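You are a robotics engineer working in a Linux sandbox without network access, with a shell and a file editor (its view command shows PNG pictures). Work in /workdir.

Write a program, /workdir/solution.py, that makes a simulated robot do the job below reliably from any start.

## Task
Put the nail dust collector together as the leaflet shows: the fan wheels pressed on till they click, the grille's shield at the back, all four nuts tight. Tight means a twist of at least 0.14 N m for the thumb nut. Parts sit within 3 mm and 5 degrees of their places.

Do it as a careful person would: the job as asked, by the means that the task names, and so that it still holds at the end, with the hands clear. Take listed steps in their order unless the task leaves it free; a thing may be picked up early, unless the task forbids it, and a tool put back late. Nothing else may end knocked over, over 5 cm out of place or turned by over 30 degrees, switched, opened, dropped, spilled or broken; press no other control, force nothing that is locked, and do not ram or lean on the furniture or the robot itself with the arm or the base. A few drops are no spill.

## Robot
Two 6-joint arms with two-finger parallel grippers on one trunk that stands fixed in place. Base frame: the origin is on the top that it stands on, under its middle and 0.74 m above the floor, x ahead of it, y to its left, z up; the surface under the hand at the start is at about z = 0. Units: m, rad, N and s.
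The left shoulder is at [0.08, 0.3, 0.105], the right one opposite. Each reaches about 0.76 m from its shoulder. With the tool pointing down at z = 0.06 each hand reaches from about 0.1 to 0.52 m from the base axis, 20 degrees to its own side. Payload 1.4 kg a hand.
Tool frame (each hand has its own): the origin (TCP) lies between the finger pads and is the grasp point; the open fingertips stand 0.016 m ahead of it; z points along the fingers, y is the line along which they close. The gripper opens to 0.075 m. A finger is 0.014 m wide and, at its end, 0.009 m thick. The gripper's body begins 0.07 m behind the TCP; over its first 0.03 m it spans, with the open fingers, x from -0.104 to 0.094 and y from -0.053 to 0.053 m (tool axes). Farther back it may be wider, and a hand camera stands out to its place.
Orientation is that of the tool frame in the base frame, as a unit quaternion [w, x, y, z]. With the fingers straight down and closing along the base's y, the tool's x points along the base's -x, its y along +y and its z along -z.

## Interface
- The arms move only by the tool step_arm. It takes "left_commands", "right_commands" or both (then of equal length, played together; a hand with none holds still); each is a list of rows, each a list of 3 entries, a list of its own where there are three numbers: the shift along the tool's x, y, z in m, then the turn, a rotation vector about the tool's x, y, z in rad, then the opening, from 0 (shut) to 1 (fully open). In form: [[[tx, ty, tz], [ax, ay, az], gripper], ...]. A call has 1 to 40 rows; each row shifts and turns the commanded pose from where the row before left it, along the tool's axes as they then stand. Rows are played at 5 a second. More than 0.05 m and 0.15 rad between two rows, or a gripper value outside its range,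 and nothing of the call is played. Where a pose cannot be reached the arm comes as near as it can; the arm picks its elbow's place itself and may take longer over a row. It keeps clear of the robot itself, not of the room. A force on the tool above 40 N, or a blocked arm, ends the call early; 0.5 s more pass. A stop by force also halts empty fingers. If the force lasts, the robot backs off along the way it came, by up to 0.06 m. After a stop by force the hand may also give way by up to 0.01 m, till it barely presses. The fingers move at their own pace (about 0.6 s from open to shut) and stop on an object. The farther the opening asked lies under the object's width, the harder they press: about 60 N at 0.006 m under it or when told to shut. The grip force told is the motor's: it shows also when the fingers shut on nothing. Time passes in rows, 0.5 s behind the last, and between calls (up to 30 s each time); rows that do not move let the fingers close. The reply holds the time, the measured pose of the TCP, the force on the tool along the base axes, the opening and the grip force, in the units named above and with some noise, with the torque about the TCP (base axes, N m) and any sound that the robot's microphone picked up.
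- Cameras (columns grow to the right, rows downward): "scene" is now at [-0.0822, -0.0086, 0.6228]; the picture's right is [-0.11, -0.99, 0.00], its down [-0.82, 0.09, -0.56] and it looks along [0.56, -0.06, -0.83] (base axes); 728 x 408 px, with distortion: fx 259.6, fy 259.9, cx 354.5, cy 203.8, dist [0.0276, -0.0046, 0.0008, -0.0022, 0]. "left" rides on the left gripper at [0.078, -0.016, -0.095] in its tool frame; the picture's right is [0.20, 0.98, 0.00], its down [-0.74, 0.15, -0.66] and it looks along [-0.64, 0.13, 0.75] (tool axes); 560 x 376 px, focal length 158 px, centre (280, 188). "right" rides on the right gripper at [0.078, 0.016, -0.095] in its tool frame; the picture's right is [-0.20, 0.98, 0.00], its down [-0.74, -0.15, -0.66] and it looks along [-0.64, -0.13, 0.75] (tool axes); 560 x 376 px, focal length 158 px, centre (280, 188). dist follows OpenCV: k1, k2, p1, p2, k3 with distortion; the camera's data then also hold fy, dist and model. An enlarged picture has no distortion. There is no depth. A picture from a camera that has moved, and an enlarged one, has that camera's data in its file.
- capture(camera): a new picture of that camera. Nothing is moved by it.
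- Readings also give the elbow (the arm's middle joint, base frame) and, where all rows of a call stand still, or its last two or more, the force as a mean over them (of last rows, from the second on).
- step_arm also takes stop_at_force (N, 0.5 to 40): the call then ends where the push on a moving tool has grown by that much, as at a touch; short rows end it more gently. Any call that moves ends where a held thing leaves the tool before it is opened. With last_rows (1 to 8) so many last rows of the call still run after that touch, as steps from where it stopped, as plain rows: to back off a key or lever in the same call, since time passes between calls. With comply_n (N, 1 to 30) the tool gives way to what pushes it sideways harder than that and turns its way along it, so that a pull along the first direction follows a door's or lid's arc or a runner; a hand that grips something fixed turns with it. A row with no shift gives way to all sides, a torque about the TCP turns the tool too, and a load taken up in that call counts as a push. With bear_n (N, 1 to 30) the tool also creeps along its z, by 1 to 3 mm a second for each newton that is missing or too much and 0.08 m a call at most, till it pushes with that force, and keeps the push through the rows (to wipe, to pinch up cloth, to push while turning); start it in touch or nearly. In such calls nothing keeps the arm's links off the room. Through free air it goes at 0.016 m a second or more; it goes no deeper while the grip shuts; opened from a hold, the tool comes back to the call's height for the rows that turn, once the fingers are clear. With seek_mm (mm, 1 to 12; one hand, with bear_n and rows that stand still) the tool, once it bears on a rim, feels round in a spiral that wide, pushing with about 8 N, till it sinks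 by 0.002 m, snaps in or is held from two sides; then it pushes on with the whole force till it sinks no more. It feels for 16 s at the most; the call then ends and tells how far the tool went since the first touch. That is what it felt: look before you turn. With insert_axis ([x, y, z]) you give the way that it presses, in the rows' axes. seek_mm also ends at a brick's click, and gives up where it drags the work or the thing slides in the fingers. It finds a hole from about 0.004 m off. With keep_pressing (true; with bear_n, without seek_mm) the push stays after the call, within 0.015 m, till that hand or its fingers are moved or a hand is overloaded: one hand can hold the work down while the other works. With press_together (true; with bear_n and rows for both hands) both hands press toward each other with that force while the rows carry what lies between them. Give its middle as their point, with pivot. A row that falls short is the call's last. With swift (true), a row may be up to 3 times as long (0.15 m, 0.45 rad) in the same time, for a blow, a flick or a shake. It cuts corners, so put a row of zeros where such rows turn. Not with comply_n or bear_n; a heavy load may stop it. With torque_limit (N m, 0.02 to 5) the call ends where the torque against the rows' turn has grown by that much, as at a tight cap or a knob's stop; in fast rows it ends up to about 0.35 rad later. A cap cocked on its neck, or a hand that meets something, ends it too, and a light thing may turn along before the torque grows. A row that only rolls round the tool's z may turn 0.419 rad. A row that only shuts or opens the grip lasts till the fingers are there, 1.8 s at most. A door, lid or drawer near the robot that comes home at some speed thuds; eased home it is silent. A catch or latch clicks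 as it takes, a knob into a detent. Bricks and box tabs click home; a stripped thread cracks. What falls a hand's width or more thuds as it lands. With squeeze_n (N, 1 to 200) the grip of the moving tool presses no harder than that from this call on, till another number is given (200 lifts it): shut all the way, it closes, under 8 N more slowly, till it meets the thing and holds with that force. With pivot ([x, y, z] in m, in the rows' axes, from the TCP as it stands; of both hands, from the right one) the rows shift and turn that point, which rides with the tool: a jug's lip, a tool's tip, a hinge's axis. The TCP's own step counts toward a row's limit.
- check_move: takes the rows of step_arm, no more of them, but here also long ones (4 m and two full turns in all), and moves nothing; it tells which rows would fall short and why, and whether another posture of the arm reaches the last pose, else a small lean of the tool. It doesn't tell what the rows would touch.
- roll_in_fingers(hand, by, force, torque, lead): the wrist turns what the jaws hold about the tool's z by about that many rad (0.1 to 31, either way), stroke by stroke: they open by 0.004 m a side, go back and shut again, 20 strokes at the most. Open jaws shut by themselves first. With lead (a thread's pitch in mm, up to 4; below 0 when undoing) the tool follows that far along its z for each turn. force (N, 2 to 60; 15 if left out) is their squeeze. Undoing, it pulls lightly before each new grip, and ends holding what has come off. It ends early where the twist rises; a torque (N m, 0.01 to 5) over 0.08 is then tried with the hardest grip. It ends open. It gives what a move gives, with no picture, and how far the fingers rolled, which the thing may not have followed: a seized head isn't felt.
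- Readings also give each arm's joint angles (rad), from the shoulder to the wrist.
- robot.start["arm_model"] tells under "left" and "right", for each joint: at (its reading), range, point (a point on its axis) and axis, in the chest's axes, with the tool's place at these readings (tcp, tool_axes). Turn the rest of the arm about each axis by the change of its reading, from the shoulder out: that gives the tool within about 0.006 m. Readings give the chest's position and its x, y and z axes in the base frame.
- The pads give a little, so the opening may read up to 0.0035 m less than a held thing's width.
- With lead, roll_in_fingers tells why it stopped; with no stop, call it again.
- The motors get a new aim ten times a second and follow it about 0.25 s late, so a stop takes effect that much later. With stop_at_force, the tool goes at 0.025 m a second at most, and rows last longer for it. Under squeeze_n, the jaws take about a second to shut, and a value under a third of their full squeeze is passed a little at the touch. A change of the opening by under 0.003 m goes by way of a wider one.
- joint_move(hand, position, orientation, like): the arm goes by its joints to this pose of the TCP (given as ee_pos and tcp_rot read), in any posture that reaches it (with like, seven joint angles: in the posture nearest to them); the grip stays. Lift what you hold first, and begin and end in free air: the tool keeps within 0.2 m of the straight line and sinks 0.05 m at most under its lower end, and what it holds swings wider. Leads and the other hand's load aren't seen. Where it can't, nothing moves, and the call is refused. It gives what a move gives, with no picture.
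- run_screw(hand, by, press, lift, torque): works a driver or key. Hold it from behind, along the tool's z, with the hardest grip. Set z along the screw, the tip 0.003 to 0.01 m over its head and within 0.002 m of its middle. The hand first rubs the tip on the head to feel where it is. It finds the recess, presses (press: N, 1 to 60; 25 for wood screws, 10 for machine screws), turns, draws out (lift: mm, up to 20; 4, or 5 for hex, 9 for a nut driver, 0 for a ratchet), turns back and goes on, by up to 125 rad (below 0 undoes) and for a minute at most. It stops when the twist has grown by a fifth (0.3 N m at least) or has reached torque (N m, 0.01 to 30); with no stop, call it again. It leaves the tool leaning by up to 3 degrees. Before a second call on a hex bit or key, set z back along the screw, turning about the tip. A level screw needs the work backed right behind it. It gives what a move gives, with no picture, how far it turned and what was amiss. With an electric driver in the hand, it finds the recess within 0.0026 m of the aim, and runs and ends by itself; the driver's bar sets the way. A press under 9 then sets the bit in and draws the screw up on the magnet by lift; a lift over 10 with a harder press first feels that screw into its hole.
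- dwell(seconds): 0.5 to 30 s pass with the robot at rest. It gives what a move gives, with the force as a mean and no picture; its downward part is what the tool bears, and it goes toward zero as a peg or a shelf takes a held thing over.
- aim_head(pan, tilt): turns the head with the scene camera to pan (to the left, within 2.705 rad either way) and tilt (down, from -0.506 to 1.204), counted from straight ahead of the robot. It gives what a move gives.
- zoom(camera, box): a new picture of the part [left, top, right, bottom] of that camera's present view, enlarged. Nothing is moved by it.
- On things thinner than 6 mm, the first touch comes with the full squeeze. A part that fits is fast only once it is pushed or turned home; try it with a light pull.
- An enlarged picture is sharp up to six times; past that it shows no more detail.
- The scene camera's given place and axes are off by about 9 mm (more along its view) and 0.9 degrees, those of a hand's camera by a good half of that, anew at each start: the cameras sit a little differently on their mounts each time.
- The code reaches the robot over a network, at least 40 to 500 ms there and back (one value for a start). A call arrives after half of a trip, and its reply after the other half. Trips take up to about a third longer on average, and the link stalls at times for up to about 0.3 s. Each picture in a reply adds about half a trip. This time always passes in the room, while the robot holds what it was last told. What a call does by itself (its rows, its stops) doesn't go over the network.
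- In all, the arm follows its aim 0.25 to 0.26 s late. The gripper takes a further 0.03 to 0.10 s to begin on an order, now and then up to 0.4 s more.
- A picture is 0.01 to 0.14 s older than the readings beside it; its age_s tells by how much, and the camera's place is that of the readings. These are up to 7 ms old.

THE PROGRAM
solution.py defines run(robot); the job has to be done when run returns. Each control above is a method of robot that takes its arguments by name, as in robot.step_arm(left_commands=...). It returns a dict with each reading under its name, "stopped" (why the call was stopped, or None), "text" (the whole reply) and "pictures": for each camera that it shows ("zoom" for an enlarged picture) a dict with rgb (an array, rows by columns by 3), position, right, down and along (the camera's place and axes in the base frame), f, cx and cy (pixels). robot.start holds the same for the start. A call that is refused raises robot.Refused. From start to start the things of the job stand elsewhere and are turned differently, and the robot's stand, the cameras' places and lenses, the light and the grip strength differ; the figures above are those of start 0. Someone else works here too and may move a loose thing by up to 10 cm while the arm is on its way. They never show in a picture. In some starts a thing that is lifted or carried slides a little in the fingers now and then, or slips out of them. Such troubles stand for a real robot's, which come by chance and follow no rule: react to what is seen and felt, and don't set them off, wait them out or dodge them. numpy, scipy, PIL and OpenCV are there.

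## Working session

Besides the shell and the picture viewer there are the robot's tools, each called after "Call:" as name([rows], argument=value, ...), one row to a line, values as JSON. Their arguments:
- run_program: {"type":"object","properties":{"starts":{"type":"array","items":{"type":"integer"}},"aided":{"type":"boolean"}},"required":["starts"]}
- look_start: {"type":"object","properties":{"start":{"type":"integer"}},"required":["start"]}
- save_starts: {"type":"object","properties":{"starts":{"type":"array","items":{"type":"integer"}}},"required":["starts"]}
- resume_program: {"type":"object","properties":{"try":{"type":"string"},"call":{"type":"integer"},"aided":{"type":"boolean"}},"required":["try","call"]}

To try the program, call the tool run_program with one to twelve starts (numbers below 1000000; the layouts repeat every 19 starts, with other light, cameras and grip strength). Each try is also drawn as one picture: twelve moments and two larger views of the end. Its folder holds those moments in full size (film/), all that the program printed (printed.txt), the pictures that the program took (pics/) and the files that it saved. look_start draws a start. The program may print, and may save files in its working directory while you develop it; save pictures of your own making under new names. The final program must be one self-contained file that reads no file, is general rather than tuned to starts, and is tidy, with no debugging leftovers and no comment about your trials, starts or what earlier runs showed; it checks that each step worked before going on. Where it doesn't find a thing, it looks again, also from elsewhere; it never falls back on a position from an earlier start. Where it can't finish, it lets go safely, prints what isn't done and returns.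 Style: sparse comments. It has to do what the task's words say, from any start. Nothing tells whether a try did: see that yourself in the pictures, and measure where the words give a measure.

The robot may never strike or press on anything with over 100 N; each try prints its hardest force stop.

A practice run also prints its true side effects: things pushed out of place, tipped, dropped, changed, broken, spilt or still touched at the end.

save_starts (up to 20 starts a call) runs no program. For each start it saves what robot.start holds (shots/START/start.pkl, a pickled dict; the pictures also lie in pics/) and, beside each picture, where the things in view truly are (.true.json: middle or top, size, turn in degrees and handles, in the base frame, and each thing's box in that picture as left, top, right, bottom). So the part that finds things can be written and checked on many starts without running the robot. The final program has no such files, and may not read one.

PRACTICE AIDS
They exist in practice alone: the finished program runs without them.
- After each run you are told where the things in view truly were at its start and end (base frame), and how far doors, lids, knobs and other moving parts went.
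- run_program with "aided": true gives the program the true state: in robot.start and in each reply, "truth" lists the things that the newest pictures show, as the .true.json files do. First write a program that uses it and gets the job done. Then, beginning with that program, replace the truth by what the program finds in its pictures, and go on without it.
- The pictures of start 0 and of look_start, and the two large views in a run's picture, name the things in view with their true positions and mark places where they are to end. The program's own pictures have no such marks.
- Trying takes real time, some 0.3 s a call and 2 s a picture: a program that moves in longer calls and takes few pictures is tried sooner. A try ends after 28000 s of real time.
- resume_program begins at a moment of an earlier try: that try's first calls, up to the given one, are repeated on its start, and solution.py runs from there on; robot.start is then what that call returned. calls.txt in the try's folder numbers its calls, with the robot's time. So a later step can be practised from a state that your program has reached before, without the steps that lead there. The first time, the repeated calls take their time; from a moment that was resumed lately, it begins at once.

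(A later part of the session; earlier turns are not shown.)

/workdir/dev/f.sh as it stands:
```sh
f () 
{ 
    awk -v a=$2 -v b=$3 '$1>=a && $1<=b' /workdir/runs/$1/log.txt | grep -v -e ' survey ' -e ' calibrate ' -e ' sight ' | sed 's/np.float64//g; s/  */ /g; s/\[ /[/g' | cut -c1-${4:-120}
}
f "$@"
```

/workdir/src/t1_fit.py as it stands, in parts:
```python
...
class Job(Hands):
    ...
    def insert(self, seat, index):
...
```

View /workdir/view/a.png

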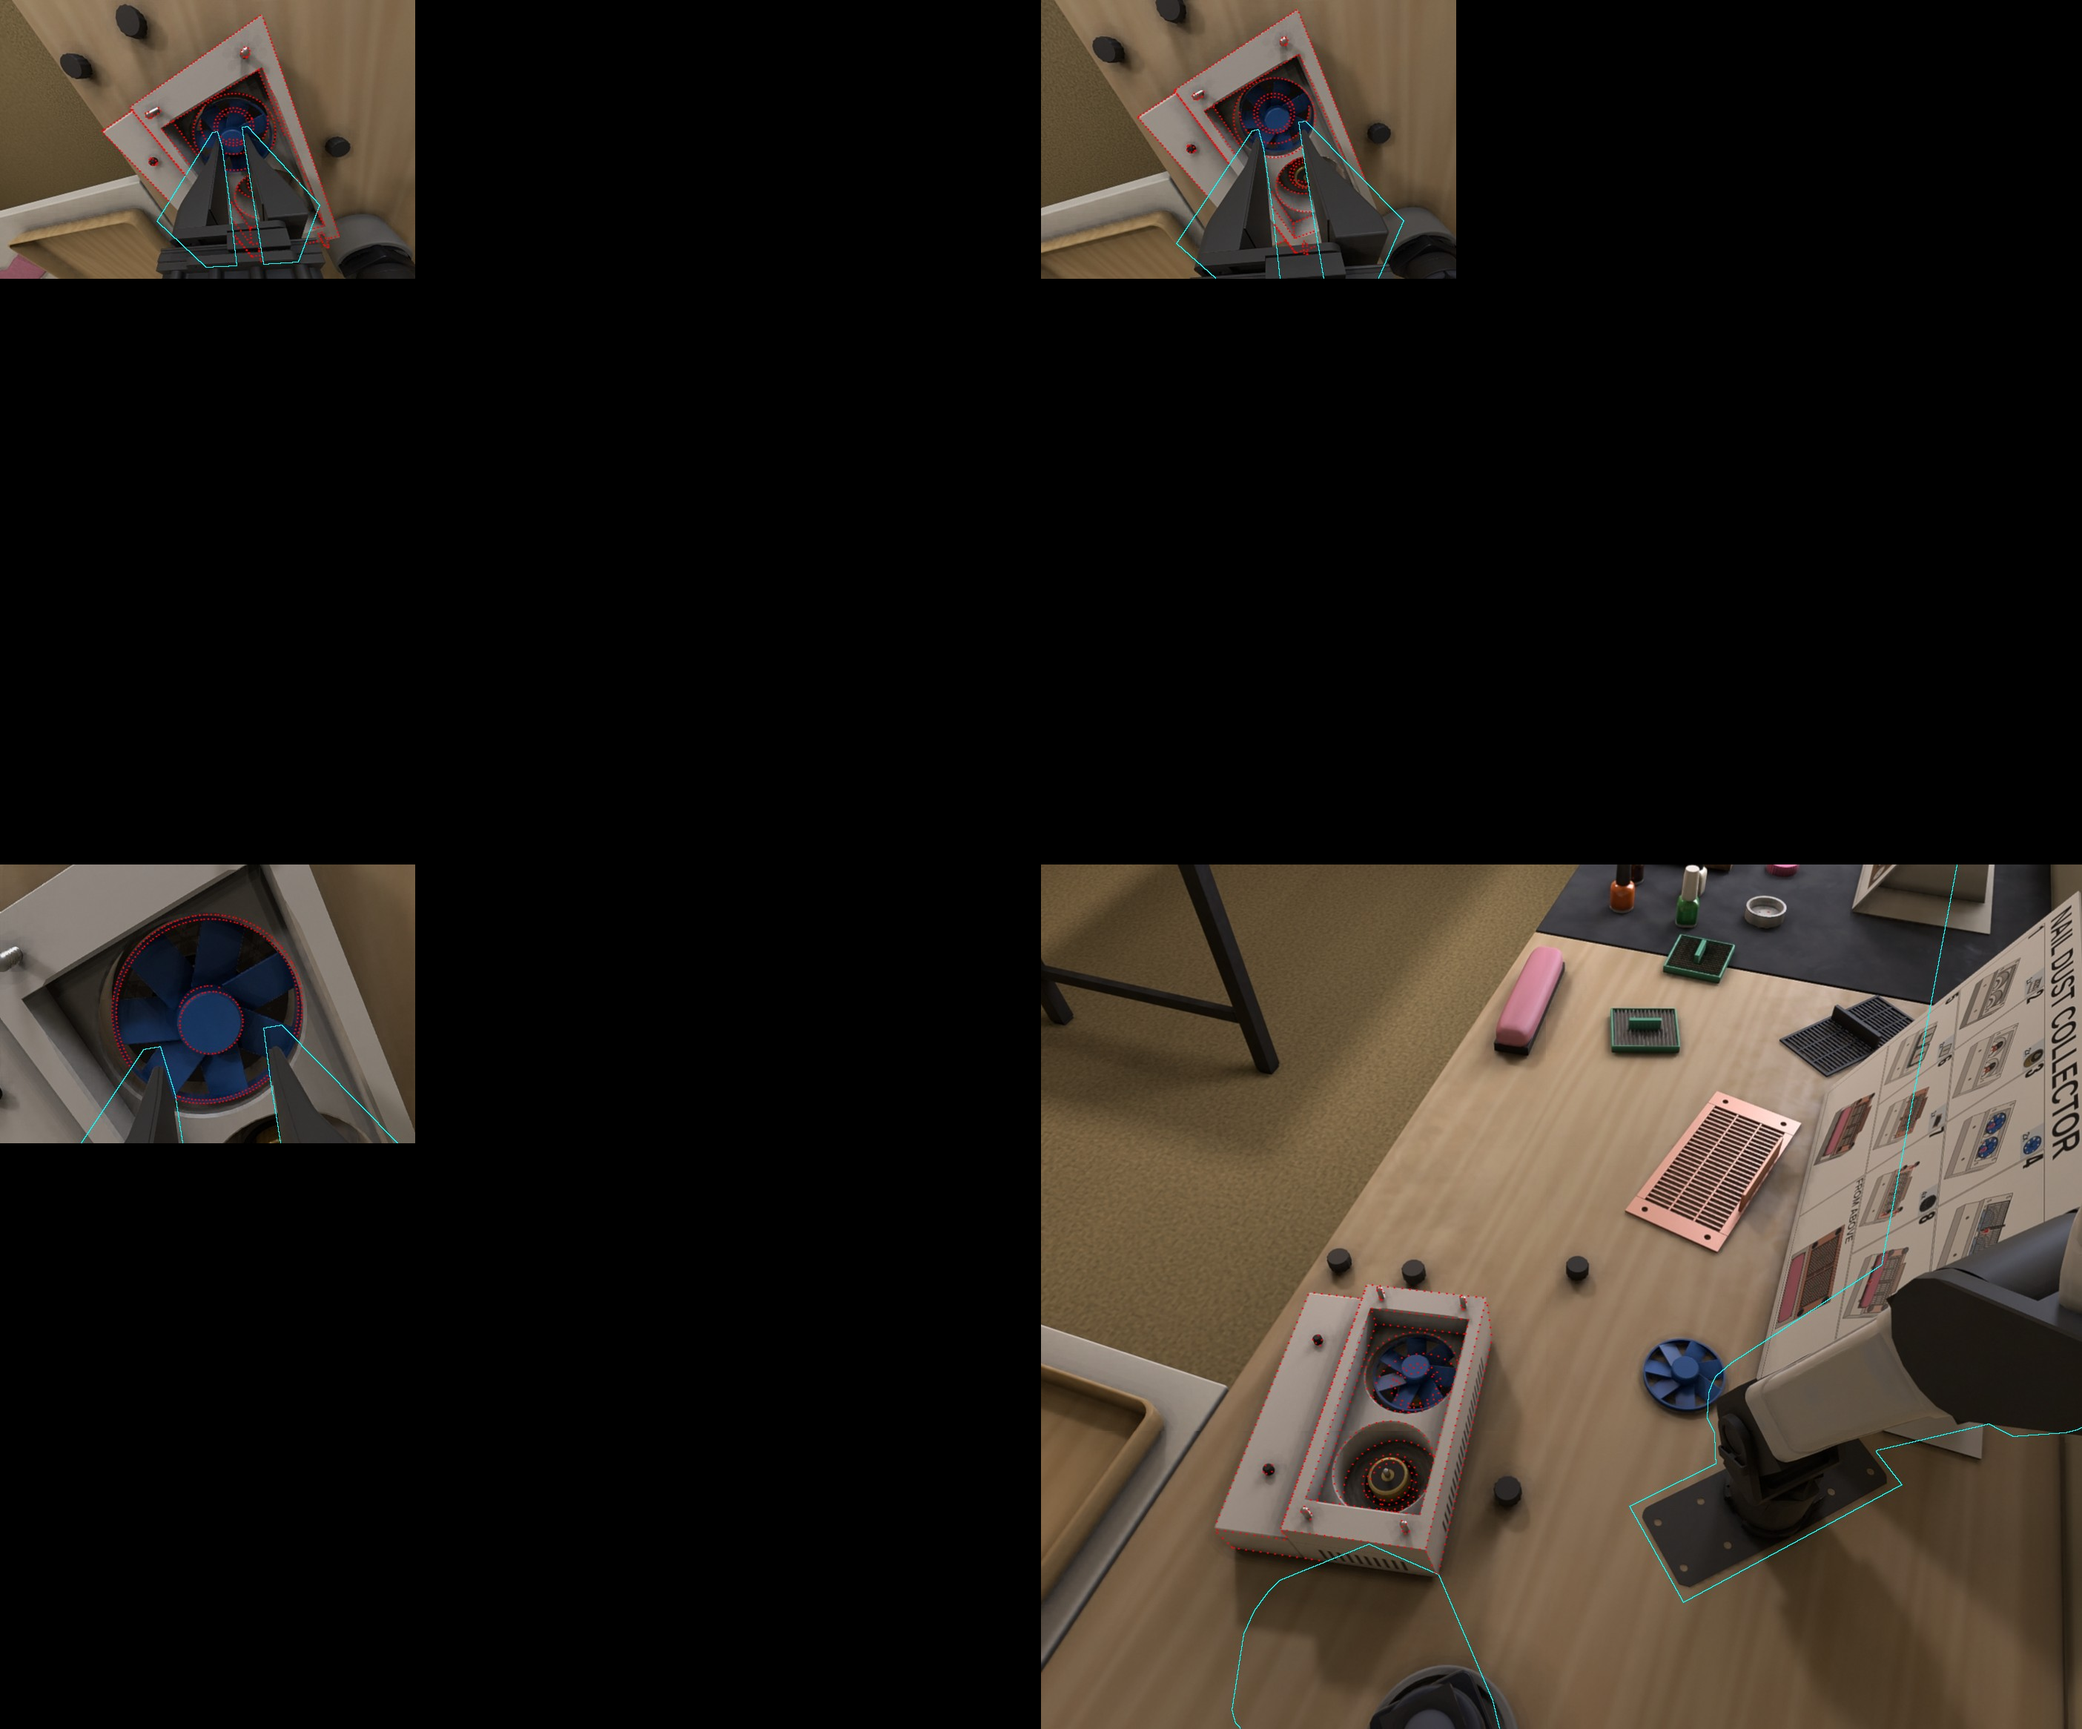

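```bash
cd /workdir; grep -h seated runs/038_start*/log.txt | grep -v -e wheel -e motor | cut -c1-90 | sort -k4,4 -s | awk '{$1="";$2="";$3="";print}' | paste - - -; grep -e 'seated motor 0.72' -e 'seated motor 0.68' runs/038*/log.txt; python3 - <<'E'
import os,sys; os.chdir('/workdir'); sys.path.insert(0,'dev')
import glob,re
for kind in ('guard','filter','grille','rest','nut'):
  print(kind,end=': ')
  for r in sorted(glob.glob('runs/038*')):
    cur=None;s=''
    for l in open(r+'/log.txt'):
        w=l.split()
        if len(w)<4: continue
        if w[2]=='fetch': cur=w[3]
        if cur==kind:
            if w[2]=='turn': s+='|'
            if w[2]=='hover': s+='h'
            if w[2] in('dipped','stirred','lowered'): s+=w[2][0]+str(round(float(re.findall(r'-?\d+\.?\d*',l[l.index('['):])[2])))
    if s: print(r[14:],re.sub(r'(l-?\d+)+(l-?\d+)',r'\2',s),end='  ')
  print()
E
```

```text
   filter 0.69 [ 0.8 0. -1.2 -1.1 -0.3 0.1]	   filter 0.75 [ 0.6 0.3 -1.6 -0.1 0.1 -0.7]	   filter 0.64 [-0.3 0.7 -1.9 0.1 0.2 0.5]
   filter 0.69 [ 0.6 0.2 -2. -0.1 0.1 -0. ]	   filter 0.73 [ 0.7 -1. -1.6 -0.7 0.2 0.3]	   filter 0.74 [ 0.5 0. -1.7 -0.8 0. 0.1]
   filter 0.72 [ 0.6 -0.1 -0.8 -0.1 0.7 0. ]	   filter 0.8 [-0.9 0.5 -1.6 -0.7 -0.3 -0.4]	   filter 0.7 [ 0.4 -0.5 -1.9 -0.9 -0.2 -0.1]
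   filter 0.65 [ 2.6 0.6 1. 0.4 -1.5 0.2]	   filter 0.8 [-0.4 0.8 -1.3 1.2 0.2 0.3]	   filter 0.76 [ 2.1 0.3 -0.3 0.9 1.2 0.1]
   filter 0.79 [-1.5 0.3 -0.7 1. 0.2 0.2]	   filter 0.83 [ 0.4 0.5 -1.2 -0.5 -0. -0.2]	   filter 0.62 [-0.9 -0.8 1.9 -1.2 1.1 0.2]
   filter 0.61 [-0.2 1.6 0.6 2. -1. 0.1]	   filter 0.81 [-0.3 0.6 1.8 0. -0.2 0.4]	   filter 0.76 [-0.1 -1. -1.7 -1.5 -0.2 0. ]
   grille 0.74 [-0. 0.3 0.4 0.9 -0.2 0. ]	   grille 0.68 [ 0.1 0.2 0.6 1. -0.2 0.1]	   grille 0.72 [ 0.1 0.2 -0.4 -0. -0.1 0. ]
   grille 0.66 [-0. 0.2 0.5 1.1 -0.2 0.1]	   grille 0.64 [ 0.2 0.3 0.5 0.6 -0.4 0.4]	   grille 0.72 [-0. 0.3 0. 0.4 0. -0. ]
   grille 0.7 [ 0.1 0.5 -0.3 0.1 -0.1 0. ]	   grille 0.67 [ 0.1 0.2 -0.4 -0.1 -0.1 0.1]	   grille 0.61 [ 0. 0.2 0.8 1.5 -0.4 0.2]
   guard 0.77 [-0. 0.6 0.2 0.2 -0.4 0. ]	   guard 0.8 [ 0.5 -1.5 0.3 -0.8 0.8 0.2]	   guard 0.8 [ 0.4 0.7 -0.1 0. -0.3 0.1]
   guard 0.78 [-0.1 -0.8 -0. 0.2 -0.3 0.2]	   guard 0.86 [ 0.1 2.9 2.3 0.2 -0.8 -0.2]	   guard 0.76 [ 0.1 -0.2 0.1 0.1 -0.3 0.1]
   guard 0.88 [-0.1 0. 0. -0.1 0.3 0.2]	   guard 0.77 [-0.4 -0.6 -0. -0.1 0.3 0.3]	   guard 0.77 [-0.2 0.3 0.1 0.3 -0.3 0.6]
   rest 0.71 [ 0.9 0.4 3.8 0.2 -3.3 -0.5]	   rest 0.82 [-0.4 0.1 1.8 0.6 -1.1 -0.2]	   rest 0.88 [-0.3 -1. 1.9 0. -1.6 -0.2]
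   rest 0.82 [-0.8 0.3 0.2 -0.1 -0.8 -0.1]	   rest 0.76 [-0.1 -0.7 2.1 0.1 -0.8 -0.3]	   rest 0.84 [-0.6 -0.2 2.1 -0.6 -0.8 -0.1]
   rest 0.83 [-0.5 0.3 1.5 -0.4 -0.9 -0. ]	   rest 0.79 [ 1.2 1.1 2.2 0.8 -1.2 0.1]	   rest 0.74 [-0.9 -2.4 -1.5 -0.6 -0.7 -0.4]
runs/038_start1/log.txt:1294 2030s seated motor 0.72 [-5.   0.1  1.8 -0.3 14.3 -0.6] 
runs/038_start7/log.txt:872 1566s seated motor 0.68 [ 0.8 -1.1 -3.6 -9.5  0.8  0.1] 
guard: 0 |hhd17l0  1 |hhhd24s22l22hhhhd16l0  3 |hd17l0  4 |hhd16l0  5 |hhd16l0  6 |hd17l0  7 |hhd17l0  8 |hhd16l0  9 |hhd16l0  
filter: 0 |hhd15l2|hhhd15l1  1 |hhhd13l2|hhhd14l1  3 |hhd14l0|hhd24s22hhhhd13l2  4 |hd14l2|hhd13l5  5 |hhd13l0|hhd13l1  6 |hhhd12l0|hhhhd13l2  7 |hhhd13l0|hhd11l3  8 |hhhd19l20hhd19s18l18hhhd19s17l18hhd16l-2|hhd14l0  9 |hhd14l2|hd13l2  
grille: 0 |hhhd5l0  1 |hhd4l1  3 |hhd4l1  4 |hhd5l1  5 |hhhd4l1  6 |hhd4l0  7 |hhhd4l1  8 |hhd4l1  9 |hd5l1  
rest: 0 |hhhhd2l2  1 |hhd0l1  3 |hhhhd1  4 |hhhhd3s2  5 |hhhd0  6 ||hd0  7 |hhhhhd1l1  8 |hhhhhd-2  9 |hd2  
nut: 0 |d9s10d5l5|d13s13d5l5|d4l4|d4l4  1 |d6l6|d11s11d11s5l5|d13s13d11s5l5|d5l5  3 |d13s13d11s11d11s12d11s12d6l6|d4l3|d6l6|d8l7d16s16d13s7l7  4 |d3l3|d5l6|d6l6|d6l6  5 |d13s13d11s6l6|d12s12d11s11d11s11d11s11d6l6|d6|d13s13d6l6  6 |d13s13d11s5l5|d12s6l6|d6l6|d13s13d11s5l5  7 |d9l9d5l6|d12s12d5l5|d5l4|d12s6l6  8 |d13s13d5l5|d12s12d5l5|d12s12d11s11d11s11d11s11d6l5|d5l5  9 |d6l6|d14s14d5l5|d13s6l6|d12s6l6  
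```

```bash
cd /workdir; bash dev/f.sh 038_start6 1213 1345 130 | grep -v -e settled -e 'held 0.4' | head -60; bash dev/f.sh 038_start6 1975 2040 110| grep -v -e settled -e 'held 0.4' | head -40; grep -A22 'TROUBLE Traceback' runs/038_start0/log.txt | grep -e File -e Refused | cut -c1-100
```

```text
1214 2328s pressed [-0.7 6.2 -9.2] 
1215 2333s dragged [-3.6 140. -0. ] [2.2 139. -0. ] 
1218 2336s measure guard 0.65 [3.6 -4.1 -2.7 -1. -0.4 -0.4] #289
1218 2336s bring guard 4.8 [((3.5), None)] [-0.1 0. -0. ] 
1221 2341s measure guard 0.61 [-2.6 -1.6 -7.8 -0.3 1. 0.6] #290
1223 2346s pressed [3.1 2.2 3.5] 
1224 2349s dragged [-59.5 7.6 -0. ] [-56.2 4.3 -0. ] 
1227 2352s measure guard 0.77 [5.5 -2.3 -5.4 -0.2 -0.3 0.2] #291
1227 2352s fetch guard [513.8 -558.5] [] 
1227 2352s stow guard 8.2 [513.8 -558.5] [229.1 -213.4] 
1230 2360s measure guard 0.87 [-3.3 -3.4 -0.9 -0.1 0.5 -0.2] #292
1235 2370s at grasp guard 0.5 [2.3 -1. 2.4 -0. 0.5 -0.3] [0.6 -0.4 -0.1 -0.4 0.6 0.6] 
1236 2371s grip 4.6 53.1 [1.9 -0. 2.5 0. 0.5 -0. ] 
1240 2385s put [-24.4 -4.2 65.6 -7.2 1.8 -13.9] 
1242 2388s HEARD heard: thud 
1243 2389s fetch guard [250.5 -225.9] [(1.0), (2.0)] 
1246 2393s measure guard 0.64 [-16.7 6.4 -6.6 -0.3 3.1 -12.3] #293
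1246 2393s fetch guard [255.2 -243.1] [(0.0), (1.0), (2.0)] 
1249 2398s measure guard 0.83 [-2.8 1.2 -1.5 0.1 0.4 -0.1] #294
1258 2416s fetch guard [255.2 -246.2] [(0.0), (1.0), (1.8)] 
1261 2420s measure guard 0.87 [-0.3 0.4 -1.1 -0.2 -0.6 0.6] #295
1270 2438s fetch guard [255. -246.6] [(0.0), (1.0), (1.8)] 
1273 2442s measure guard 0.86 [0.3 -0.2 -1.3 -0.2 -0.7 0. ] #296
1282 2461s fetch guard [255. -246.3] [(0.0), (1.0), (2.0)] 
1285 2464s measure guard 0.88 [-0.1 -0.1 -1.3 -0.2 -0.6 0.2] #297
1294 2482s fetch guard [255.1 -246.3] [(0.0), (1.0), (2.0)] 
1297 2486s measure guard 0.87 [0. 0.3 -1.1 -0.2 -0.7 -0.2] #298
1306 2505s TROUBLE the guard could not be picked up 
1318 2516s measure case 0.76 [-0.3 -0.7 -0. 0. 0. -0. ] #299
1318 2516s fetch guard [253.8 -246.1] [(0.0), (1.0), (2.0)] 
1321 2538s measure guard 0.81 [-1.2 -1.2 -1.2 -0.1 -0.6 -0.1] #300
1325 2546s at grasp guard 0.4 [0.9 -0. 0.5 -0.1 -0.1 -0.3] [0. -0.6 -0.4 0.3 0.3 0.4] 
1326 2548s grip 4.3 53.5 [1.1 0. 1.8 -0. 0.2 -0. ] 
1328 2550s held 1 0.71 [0.8 0.7 -0.1 0.4 0.1 -0.2] #301
1328 2550s turn 0.0 
1332 2561s measure case 0.8 [0.3 -0.6 1.8 -0. -0.5 -0.1] #302
1340 2573s measure case 0.68 [0. -0.1 1.7 -0. -0.5 0. ] #304
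1340 2573s hover [0.2 -0.3 24.4 -0.2 0. 0.2] 
1341 2577s dipped [-0.1 0.9 16.9 1.3 0. 0.1] [-1.2, -1.3, 0.8] 
1342 2578s lowered [-0.2 0.5 7.9 1. -0.1 0. ] [-0.3, -0.3, 0.6] 
1343 2579s lowered [-0.2 0.1 4. 0.8 -0.1 0.1] [1.3, 2.2, 1.1] 
1344 2581s lowered [-0.4 0.2 0.7 0.7 -0.1 0. ] [1.7, 3.4, 3.5] 
1345 2582s lowered [0. 0.1 0.4 0.6 -0.2 0. ] [3.0, 4.3, 5.5] 
1978 4020s measure nut 0.47 [0.2 -1.7 2.7 0.6 -1.5 -1.3] #414
1981 4029s STOPPED step_arm stopped in row 11 (right hand): the torque grew by the amount asked; the commanded
1981 4029s wring stopped in row 11 (r [-0.1 0.1 0.1 0.2 -0.1 6.9] 
1982 4033s STOPPED step_arm stopped in row 8 (right hand): the torque grew by the amount asked; the commanded 
1982 4033s wring stopped in row 8 (ri [-0.4 -0.2 0.1 0.3 -0.1 5.2] 
1982 4033s tight 38.1 
1984 4036s CHECKPOINT 12 
1984 4036s bring rest inf [((3.2), None)] [-0.3 0.1 -0. ] 
1987 4048s measure rest 0.7 [1.9 2. -2.8 0.1 -0.6 -0.5] #415
1989 4054s STOPPED step_arm stopped in row 4 (right hand): the arm was blocked (hand on something outside); th
1989 4054s pressed [-0.2 2.3 0.6] 
1991 4066s dragged [-280.1 107.3 -0. ] [-284.9 108.1 -0. ] 
1994 4069s measure rest 0.75 [0.4 -0.1 0.4 -0.4 1. 4.1] #416
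1994 4069s fetch rest [471.3 -457.2] [(0.4), (1.4), (2.4)] 
1999 4082s measure grille 0.69 [-0.2 1.7 0.4 -0.2 -0.8 -0.3] #417
2000 4082s measure grille 0.68 [-0.9 0.3 0.6 -0. -0.5 0. ] #418
2001 4082s measure case 0.62 [1.1 1.9 0.7 0.6 -0.7 -0. ] #419
2004 4095s measure rest 0.72 [-0.6 -1.8 0.5 -0.5 -0.2 0.2] #420
2014 4115s at grasp rest 3.1 [2.2 -3.5 0.1 0.7 0.4 -0.1] [-0. -0.1 -1.4 1.4 0.5 0.5] 
2015 4117s grip 45.1 52.9 [2.1 -0. 1.1 0. 0.5 -0. ] 
2017 4119s held 1 0.77 [0.1 -0.1 -1.5 0.4 -0.8 0.3] #421
2017 4119s turn 0.2 
2018 4122s STOPPED step_arm stopped in row 7 (right hand): the held thing left the tool; the commanded pose is
2018 4122s TROUBLE the arm was stopped: stopped in row 7 (right hand): the held thing left the tool; the comma
2030 4134s measure case 0.74 [-1.4 -1.6 0.1 0.1 -0.1 0.1] #422
2030 4134s fetch rest [489.1 -330.1] [(0.4), (1.4), (1.5)] 
2034 4151s measure grille 0.71 [0.1 0.6 0.2 -0.1 -0.8 -0. ] #423
2035 4151s measure grille 0.71 [-1. -0.4 0.8 -0.2 -0.6 0.1] #424
2036 4151s measure case 0.63 [0.3 -1.2 2.9 -0.2 -0.3 -0. ] #425
2039 4164s measure rest 0.78 [-1.8 -4.2 -0.9 -1. -0.6 -0.2] #426
  File "solution.py", line 1990, in work
  File "solution.py", line 1948, in step
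  File "solution.py", line 1666, in fetch
  File "solution.py", line 1578, in bring_near
  File "solution.py", line 1607, in drag
  File "solution.py", line 567, in play
  File "solution.py", line 2022, in g
```

```bash
cd /workdir; wc -l src/*.py; ls dev; cat src/s1_geom.py src/s2_shapes.py
```

```text
  207 src/s1_geom.py
  156 src/s2_shapes.py
  128 src/s3_view.py
  159 src/s4_arm.py
  103 src/s5_world.py
   99 src/s6_calib.py
  194 src/s7_spot.py
  223 src/s8_plan.py
  382 src/s9_job.py
  355 src/t1_fit.py
 2006 total
D15.pkl
ba.py
ba2.py
base.py
common.py
e1.py
e10.py
e11.py
e12.py
e13.py
e14.py
e15.py
e16.py
e17.py
e18.py
e19.py
e2.py
e20.py
e3.py
e4.py
e5.py
e6.py
e7.py
e8.py
e9.py
ed.py
f.sh
hook.py
k0.py
kin.py
l.sh
lay.py
lib.py
log.py
mk.py
o.py
q.py
shapes.py
st.py
sv.py
t.py
t10.py
t11.py
t12.py
t13.py
t14.py
t15.py
t16.py
t17.py
t18.py
t19.py
t2.py
t20.py
t3.py
t4.py
t5.py
t6.py
t7.py
t8.py
t9.py
tn.py
tr.py
vis.py
vt.py
x1.py
"""Assembles the nail dust collector with the right arm."""
import re
from functools import cached_property
from itertools import islice

import cv2
import numpy as np

MM = 1e-3
DEG = np.pi / 180
UP = np.array([0, 0, 1.])


# ---------------------------------------------------------------- geometry

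def unit(v):
    v = np.asarray(v, float)
    return v / np.maximum(np.linalg.norm(v, axis=-1, keepdims=True), 1e-12)


def skew(v):
    return np.array([[0, -v[2], v[1]], [v[2], 0, -v[0]], [-v[1], v[0], 0]])


def rot(v):
    return cv2.Rodrigues(np.asarray(v, float))[0]


def rotvec(R):
    v = np.array([R[2, 1] - R[1, 2], R[0, 2] - R[2, 0], R[1, 0] - R[0, 1]]) / 2
    sine, cosine = np.linalg.norm(v), (np.trace(R) - 1) / 2
    return v * np.arctan2(sine, cosine) / max(sine, 1e-12) if cosine > -.9 else cv2.Rodrigues(R)[0].ravel()


def pose(p=(0, 0, 0), R=None):
    T = np.eye(4)
    T[:3, 3] = p
    if R is not None:
        T[:3, :3] = R
    return T


def flat(x, y, yaw=0., z=0.):
    return pose([x, y, z], rot([0, 0, yaw]))


def inv(T):
    return pose(-T[:3, :3].T @ T[:3, 3], T[:3, :3].T)


def move(T, P):
    return np.asarray(P, float) @ T[:3, :3].T + T[:3, 3]


def twist(x):
    return pose(x[:3], rot(x[3:6]))


def untwist(T):
    return np.r_[T[:3, 3], rotvec(T[:3, :3])]


def adjoint(T):
    R = T[:3, :3]
    return np.block([[R, skew(T[:3, 3]) @ R], [np.zeros((3, 3)), R]])


def raised(T, height):
    return pose(height * UP) @ T


def yaw_of(T):
    return np.arctan2(T[1, 0] - T[0, 1], T[0, 0] + T[1, 1])


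def lean_of(T):
    return np.arccos(np.clip(T[2, 2], -1, 1))


def levelled(T, z=0.):
    return flat(T[0, 3], T[1, 3], yaw_of(T), z)


def on_level(T, eye, level):
    """A small part seen at T, slid along the line of sight to the height of another pose and turned like it."""
    middle = .01 * UP
    a, b = move(inv(level), eye), move(inv(level) @ T, middle)
    return level @ pose(a + (b - a) * (a[2] - middle[2]) / (a[2] - b[2]) - middle)


def wrap(angle, period=2 * np.pi):
    return (angle + period / 2) % period - period / 2


def apart(A, B):
    return np.linalg.norm(A[:2, 3] - B[:2, 3])


# ---------------------------------------------------------------- kinematics of the right arm

FOOT = np.array([.06, -.3])
JOINT_POINTS = np.array([[.06, -.3, .064], [.08, -.3, .105], [.08, -.3, .369],
                         [.325, -.3, .429], [.3989, -.3, .429], [.4343, -.3, .429]])
JOINT_AXES = np.array([[0, 0, 1.], [0, 1, 0], [0, 1, 0], [0, 1, 0], [0, 0, -1], [1, 0, 0]])
Q_ZERO = np.array([0, 0, 1, 0, 1, 0]) * np.pi / 2
Q_LOW = np.array([-1.2, -1.45, .45, -1.46, .4, -1.96])
Q_HIGH = np.array([2.2, 1.95, 2.95, 1.46, 2.74, 1.96])
TOOL_ZERO = pose([.5653, -.3, .385], [[0, 0, 1], [0, 1, 0], [-1, 0, 0]])
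SHOULDER = np.eye(6)[1]
FINGER_BACK = [0, 32, 56, 75], [7, 41, 80, 104]
# How far the arm stands from its nominal place; the calibration fills it in.
STAND = np.zeros(3)


def chain(q):
    """Tool pose, and a point on each joint's axis with its direction."""
    R, t = np.eye(3), STAND
    points, axes = [], []
    for p, a, angle in zip(JOINT_POINTS, JOINT_AXES, q - Q_ZERO):
        points.append(R @ p + t)
        axes.append(R @ a)
        R = R @ rot(a * angle)
        t = points[-1] - R @ p
    return pose(t, R) @ TOOL_ZERO, np.array(points), np.array(axes)


def fk(q):
    return chain(q)[0]


def ik(T, slack=0.):
    wrist = move(T, [-.044, 0, -.1664]) - STAND
    q1 = np.arctan2(*(wrist[:2] - FOOT)[::-1])
    R = rot([0, 0, -q1]) @ T[:3, :3] @ TOOL_ZERO[:3, :3].T
    pitch = np.arctan2(-R[2, 0], R[0, 0])
    r = np.hypot(*(wrist[:2] - FOOT)) - .02 - .0739 * np.cos(pitch)
    z = wrist[2] - .105 + .0739 * np.sin(pitch)
    upper, fore = .264, np.hypot(.245, .06)
    cosine = (r * r + z * z - upper * upper - fore * fore) / (2 * upper * fore)
    if abs(cosine) > 1:
        return None
    bend = np.arccos(cosine)
    q2 = np.arctan2(r, z) - np.arctan2(fore * np.sin(bend), upper + fore * cosine)
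    q3 = bend + np.arctan2(.06, .245)
    q = np.array([q1, q2, q3, pitch - q2 - q3 + np.pi / 2,
                  np.arccos(np.clip(R[1, 0], -1, 1)), np.arctan2(-R[1, 2], R[1, 1])])
    return q if np.all(q > Q_LOW - slack) and np.all(q < Q_HIGH + slack) else None


def sag(q):
    """How far the links bend beyond the motors under their own weight."""
    T, points, axes = chain(q)
    centres = np.array([points[1:3].mean(0), points[2:4].mean(0), points[4], move(T, [-.03, 0, -.09])])
    masses = np.array([1.2, 1, .4, .9]) * (np.arange(6)[:, None] < [2, 3, 4, 6])
    levers = masses @ centres - masses.sum(1, keepdims=True) * points
    return np.cross(levers, axes)[:, 2] * 9.8 * np.array([0, .07, .08, .2, .3, 0]) * DEG


def shifted(q, step):
    """The posture that moves the tool by a small step, giving up some of its direction at a joint's limit."""
    goal = pose(step) @ fk(q)
    exact = ik(goal)
    if exact is not None:
        return exact
    for _ in range(3):
        T, points, axes = chain(q)
        J = np.c_[np.cross(axes, T[:3, 3] - points), axes * .05].T
        miss = np.r_[goal[:3, 3] - T[:3, 3], rotvec(goal[:3, :3] @ T[:3, :3].T) * .05]
        for _ in range(2):
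            new = q + J.T @ np.linalg.solve(J @ J.T + 1e-5 * np.eye(6), miss)
            J = J * ((new > Q_LOW) & (new < Q_HIGH))
        q = np.clip(new, Q_LOW, Q_HIGH)
    return q


def above(q, height):
    for _ in range(4):
        q = shifted(q, UP * height / 4)
    return q


def polar(reach, bearing):
    return FOOT + reach * np.array([np.cos(bearing), np.sin(bearing)])


def reach_of(T):
    return np.linalg.norm(T[:2, 3] - FOOT)


def bearing_of(T):
    return np.arctan2(*(T[:2, 3] - FOOT)[::-1])


def hand_points(gap):
    """Points on the surface of the fingers, the gripper's body and its camera, in the tool frame."""
    points = []
    for s in (0, 5, 11, 18, 26, 35, 45, 56, 68, 80):
        back, front = np.interp(s, *FINGER_BACK), 7 + s * .08
        for x in np.linspace(-back, front, int((back + front) / 11) + 2):
            thick = np.interp(x, [-back - 1, -back / 3], [7, np.interp(s, [18, 64], [9, 24])])
            points += [(x, side * (gap / MM / 2 + y), 16 - s) for side in (-1, 1) for y in (0, thick)]
    points += [(-np.interp(s, *FINGER_BACK), side * (gap / MM / 2 + y), 16 - s)
               for s in np.arange(8, 60, 2.5) for side in (-1, 1) for y in (0, 7)]
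    points += [(x, y, z) for x in (-104, -75, -45, -15, 16) for y in (-53, -26, 0, 26, 53) for z in (-70, -100)]
    points += [(x, y, z) for x in (45, 70, 96) for y in (-3, 37) for z in (-84, -120)]
    points += [(x - 44, y, z) for x, y in ((38, 0), (0, 38), (-38, 0), (0, -38)) for z in (-135, -175)]
    return np.array(points) * MM


# ---------------------------------------------------------------- shapes of the parts

class Shape:
    """Upright boxes (x, y, width, depth, top) and discs (x, y, diameter, top) in mm; later ones override earlier."""

    def __init__(self, *prisms, slatted=False):
        self.prisms, self.slatted = [np.array(p, float) * MM for p in prisms], slatted
        self.top = max(p[-1] for p in self.prisms)
        self.half = np.max([np.abs(p[:2]) + (p[2:4] if len(p) == 5 else p[2]) / 2 for p in self.prisms], 0)
        self.round = len(self.prisms[0]) == 4

    def height(self, xy):
        h = np.zeros(xy.shape[:-1])
        for p in self.prisms:
            dx, dy = np.abs(xy[..., 0] - p[0]), np.abs(xy[..., 1] - p[1])
            h[np.hypot(dx, dy) < p[2] / 2 if len(p) == 4 else (dx < p[2] / 2) & (dy < p[3] / 2)] = p[-1]
        return h

    @cached_property
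    def grid(self):
        gx, gy = (np.arange(-h - MM, h + MM, MM / 2) for h in self.half)
        return self.height(np.stack(np.meshgrid(gx, gy, indexing='ij'), -1))

    def lookup(self, xy):
        i = np.clip(np.rint((xy + self.half + MM) / (MM / 2)).astype(int), 0, np.array(self.grid.shape) - 1)
        return self.grid[i[..., 0], i[..., 1]]

    @cached_property
    def sole(self):
        gx, gy = (np.linspace(-h, h, int(h / .008) + 3) for h in self.half)
        xy = np.stack(np.meshgrid(gx, gy), -1).reshape(-1, 2)
        if self.round:
            xy = unit(xy) * np.abs(xy).max(1, keepdims=True)
        return np.c_[xy, np.zeros(len(xy))]

    @staticmethod
    def upright_edge(xy, low, high):
        z = np.linspace(low, high, max(0, int((high - low) / MM)) + 2)[2:-2]
        return np.c_[np.tile(xy, (len(z), 1)), z, np.tile([0, 0, 1, 1], (len(z), 1))]

    @cached_property
    def edges(self):
        """Rows of point, direction and the height of the wall that stands on the edge (1 where none does)."""
        edges = []
        for p in self.prisms:
            if len(p) == 4:
                a = np.linspace(0, 2 * np.pi, max(24, int(2 * np.pi * p[2] / MM)), endpoint=False)
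                out = np.c_[np.cos(a), np.sin(a)]
                xy = p[:2] + out * p[2] / 2
            else:
                xy, out = [], []
                for n in np.array([[1., 0], [0, 1], [-1, 0], [0, -1]]):
                    t = n[::-1] * [-1, 1]
                    s = np.linspace(-1, 1, int(abs(t @ p[2:4]) / MM) + 2)[1:-1, None]
                    xy.append(p[:2] + (n + s * t) * p[2:4] / 2)
                    out.append(np.tile(n, (len(s), 1)))
                    corner = p[:2] + (n + t) * p[2:4] / 2
                    h = np.sort(self.height(corner + np.array([[1, 1], [1, -1], [-1, 1], [-1, -1]]) * .2 * MM))
                    edges.append(self.upright_edge(corner, *(h[2:] if h[3] - h[2] > h[1] - h[0] else h[:2])))
                xy, out = np.vstack(xy), np.vstack(out)
            inner, outer = self.height(xy - out * .2 * MM), self.height(xy + out * .2 * MM)
            wall = np.abs(inner - outer)
            ok = (wall > .1 * MM) & (inner == p[-1])
            along = np.c_[-out[:, 1], out[:, 0], 0 * wall]
            edges.append(np.c_[xy, np.maximum(inner, outer), along, np.ones(len(xy))][ok])
            edges.append(np.c_[xy, np.minimum(inner, outer), along, wall][ok])
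        return np.vstack(edges)

    def outline(self, eye):
        edges = [self.edges]
        for p in self.prisms:
            d = eye[:2] - p[:2]
            if len(p) == 4 and np.hypot(*d) > p[2]:
                for a in np.arctan2(d[1], d[0]) + np.array([1, -1]) * np.arccos(p[2] / 2 / np.hypot(*d)):
                    n = np.array([np.cos(a), np.sin(a)])
                    heights = self.lookup(p[:2] + n * (p[2] / 2 + np.array([[.45], [-.45]]) * MM))
                    edges.append(self.upright_edge(p[:2] + n * p[2] / 2, *heights))
        return np.vstack(edges)

    def solid(self, X):
        return self.lookup(X[..., :2]) > np.maximum(X[..., 2], 0) + .4 * MM

    def hides(self, P, eye, skip=1.2 * MM):
        ray = unit(eye - P) + 1e-9
        a, b = (np.r_[-self.half, 0] - P) / ray, (np.r_[self.half, self.top] - P) / ray
        near, far = np.maximum(np.minimum(a, b).max(1), skip), np.maximum(a, b).min(1)
        hit = np.flatnonzero(far > near)
        s = near[hit, None] + (far - near)[hit, None] * np.linspace(0, 1, 40) ** 1.5
        X = P[hit, None] + ray[hit, None] * s[..., None]
        hidden = np.zeros(len(P), bool)
        hidden[hit] = self.solid(X).any(1)
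        return hidden


def silhouette(skin, eye):
    X = (skin - eye) @ np.linalg.svd([skin.mean(0) - eye])[2].T
    ring = skin[cv2.convexHull((X[:, 1:] / X[:, :1]).astype(np.float32), returnPoints=False).ravel()]
    steps = np.roll(ring, -1, 0) - ring
    counts = (np.linalg.norm(steps, axis=1) / MM * 2).astype(int) + 1
    P = np.vstack([a + np.outer(np.arange(n) / n, step) for a, step, n in zip(ring, steps, counts)])
    return np.c_[P, np.repeat(unit(steps), counts, 0), np.ones(len(P))]


class Knob(Shape):
    """Too dark to show more than its outline, which begins at the height of its underside."""

    def __init__(self, underside, *discs):
        super().__init__(*discs)
        a = np.linspace(0, 2 * np.pi, 96, endpoint=False)
        rings = [(self.prisms[0][2], underside * MM)] + [p[2:] for p in self.prisms]
        self.skin = np.vstack([np.c_[np.cos(a) * d / 2, np.sin(a) * d / 2, 0 * a + z] for d, z in rings])

    def outline(self, eye):
        return silhouette(self.skin, eye)


class Cushion(Shape):
    """A rounded block on a plate."""

    def __init__(self, plate, radii, top, powers):
        super().__init__((0, 0, 2 * radii[0], 2 * radii[1], top - 5), (0, 0, 1.8 * radii[0], 1.6 * radii[1], top))
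        self.plate, self.radii, self.powers = Shape((0, 0, *plate)), np.array(radii) * MM, powers
        self.middle = (top - radii[2]) * MM * UP
        a, b = np.meshgrid(np.linspace(0, 2 * np.pi, 73), np.linspace(-1.5, 1.5, 31))
        rays = np.dstack([np.cos(a) * np.cos(b), np.sin(a) * np.cos(b), np.sin(b)]).reshape(-1, 3) * self.radii
        self.skin = self.middle + rays / self.gauge(self.middle + rays)[:, None]

    def gauge(self, X, inset=0.):
        (x, y, z), (m, n) = np.moveaxis(np.abs(X - self.middle) / (self.radii - inset), -1, 0), self.powers
        return ((x ** m + y ** m) ** (n / m) + z ** n) ** (1 / n)

    def solid(self, X):
        return self.plate.solid(X) | (self.gauge(X, .25 * MM) < 1)

    def outline(self, eye):
        return np.vstack([self.plate.edges, silhouette(self.skin, eye)])


WELLS = [(-43.4, 29.5), (43.4, 29.5)]
STUDS = [(x, 29.5 + y) for x in (-98, 98) for y in (-36, 36)]
SHAPES = {
    'case': Shape((0, -53.1, 220, 58.6, 42), (0, 29.3, 220, 106.2, 64.8), (0, 29.5, 171.5, 85.7, 41.4),
                  *[(x, y, d, z) for x, y in WELLS for d, z in ((78, 5.5), (43.1, 16.4), (36.1, 7.7))],
                  *[(x, y, 4.6, 78.5) for x, y in STUDS], (-60, -57, 8, 46.4), (60, -57, 8, 46.4)),
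    'motor': Shape((0, 0, 31.8, 18.6), (0, 0, 26.7, 19.7), (0, 0, 10, 19.9), (0, 0, 4.8, 27.5)),
    'wheel': Shape((0, 0, 73, 6.4), (0, 0, 70.1, 6.2), (0, 0, 23.3, 16)),
    'guard': Shape((0, 0, 169.6, 83.7, 2.8), (0, 0, 5.2, 83.7, 22)),
    'filter': Shape((0, 0, 78.4, 83.2, 8.8), (0, 0, 74.3, 78.4, 8.6), (0, 0, 6.2, 40.3, 20.3)),
    'grille': Shape((0, 0, 220, 106, 3), (0, 0, 172, 86, 2.7), (0, 48.8, 100, 3.2, 28),
                    *[(x, y - 29.5, 6.4, 0) for x, y in STUDS] * 3, slatted=True),
    'nut': Knob(5.3, (0, 0, 21.5, 14.7), (0, 0, 20.2, 16.5)),
    'rest': Cushion((192, 41.7, 13), (98.2, 22.5, 13.2), 35.4, (6.2, 3.7)),
    'leaflet': Shape(*[(0, 4 * i, 420, 193 - 8 * i, 14.5 * i + 6) for i in range(19)]),
}
```

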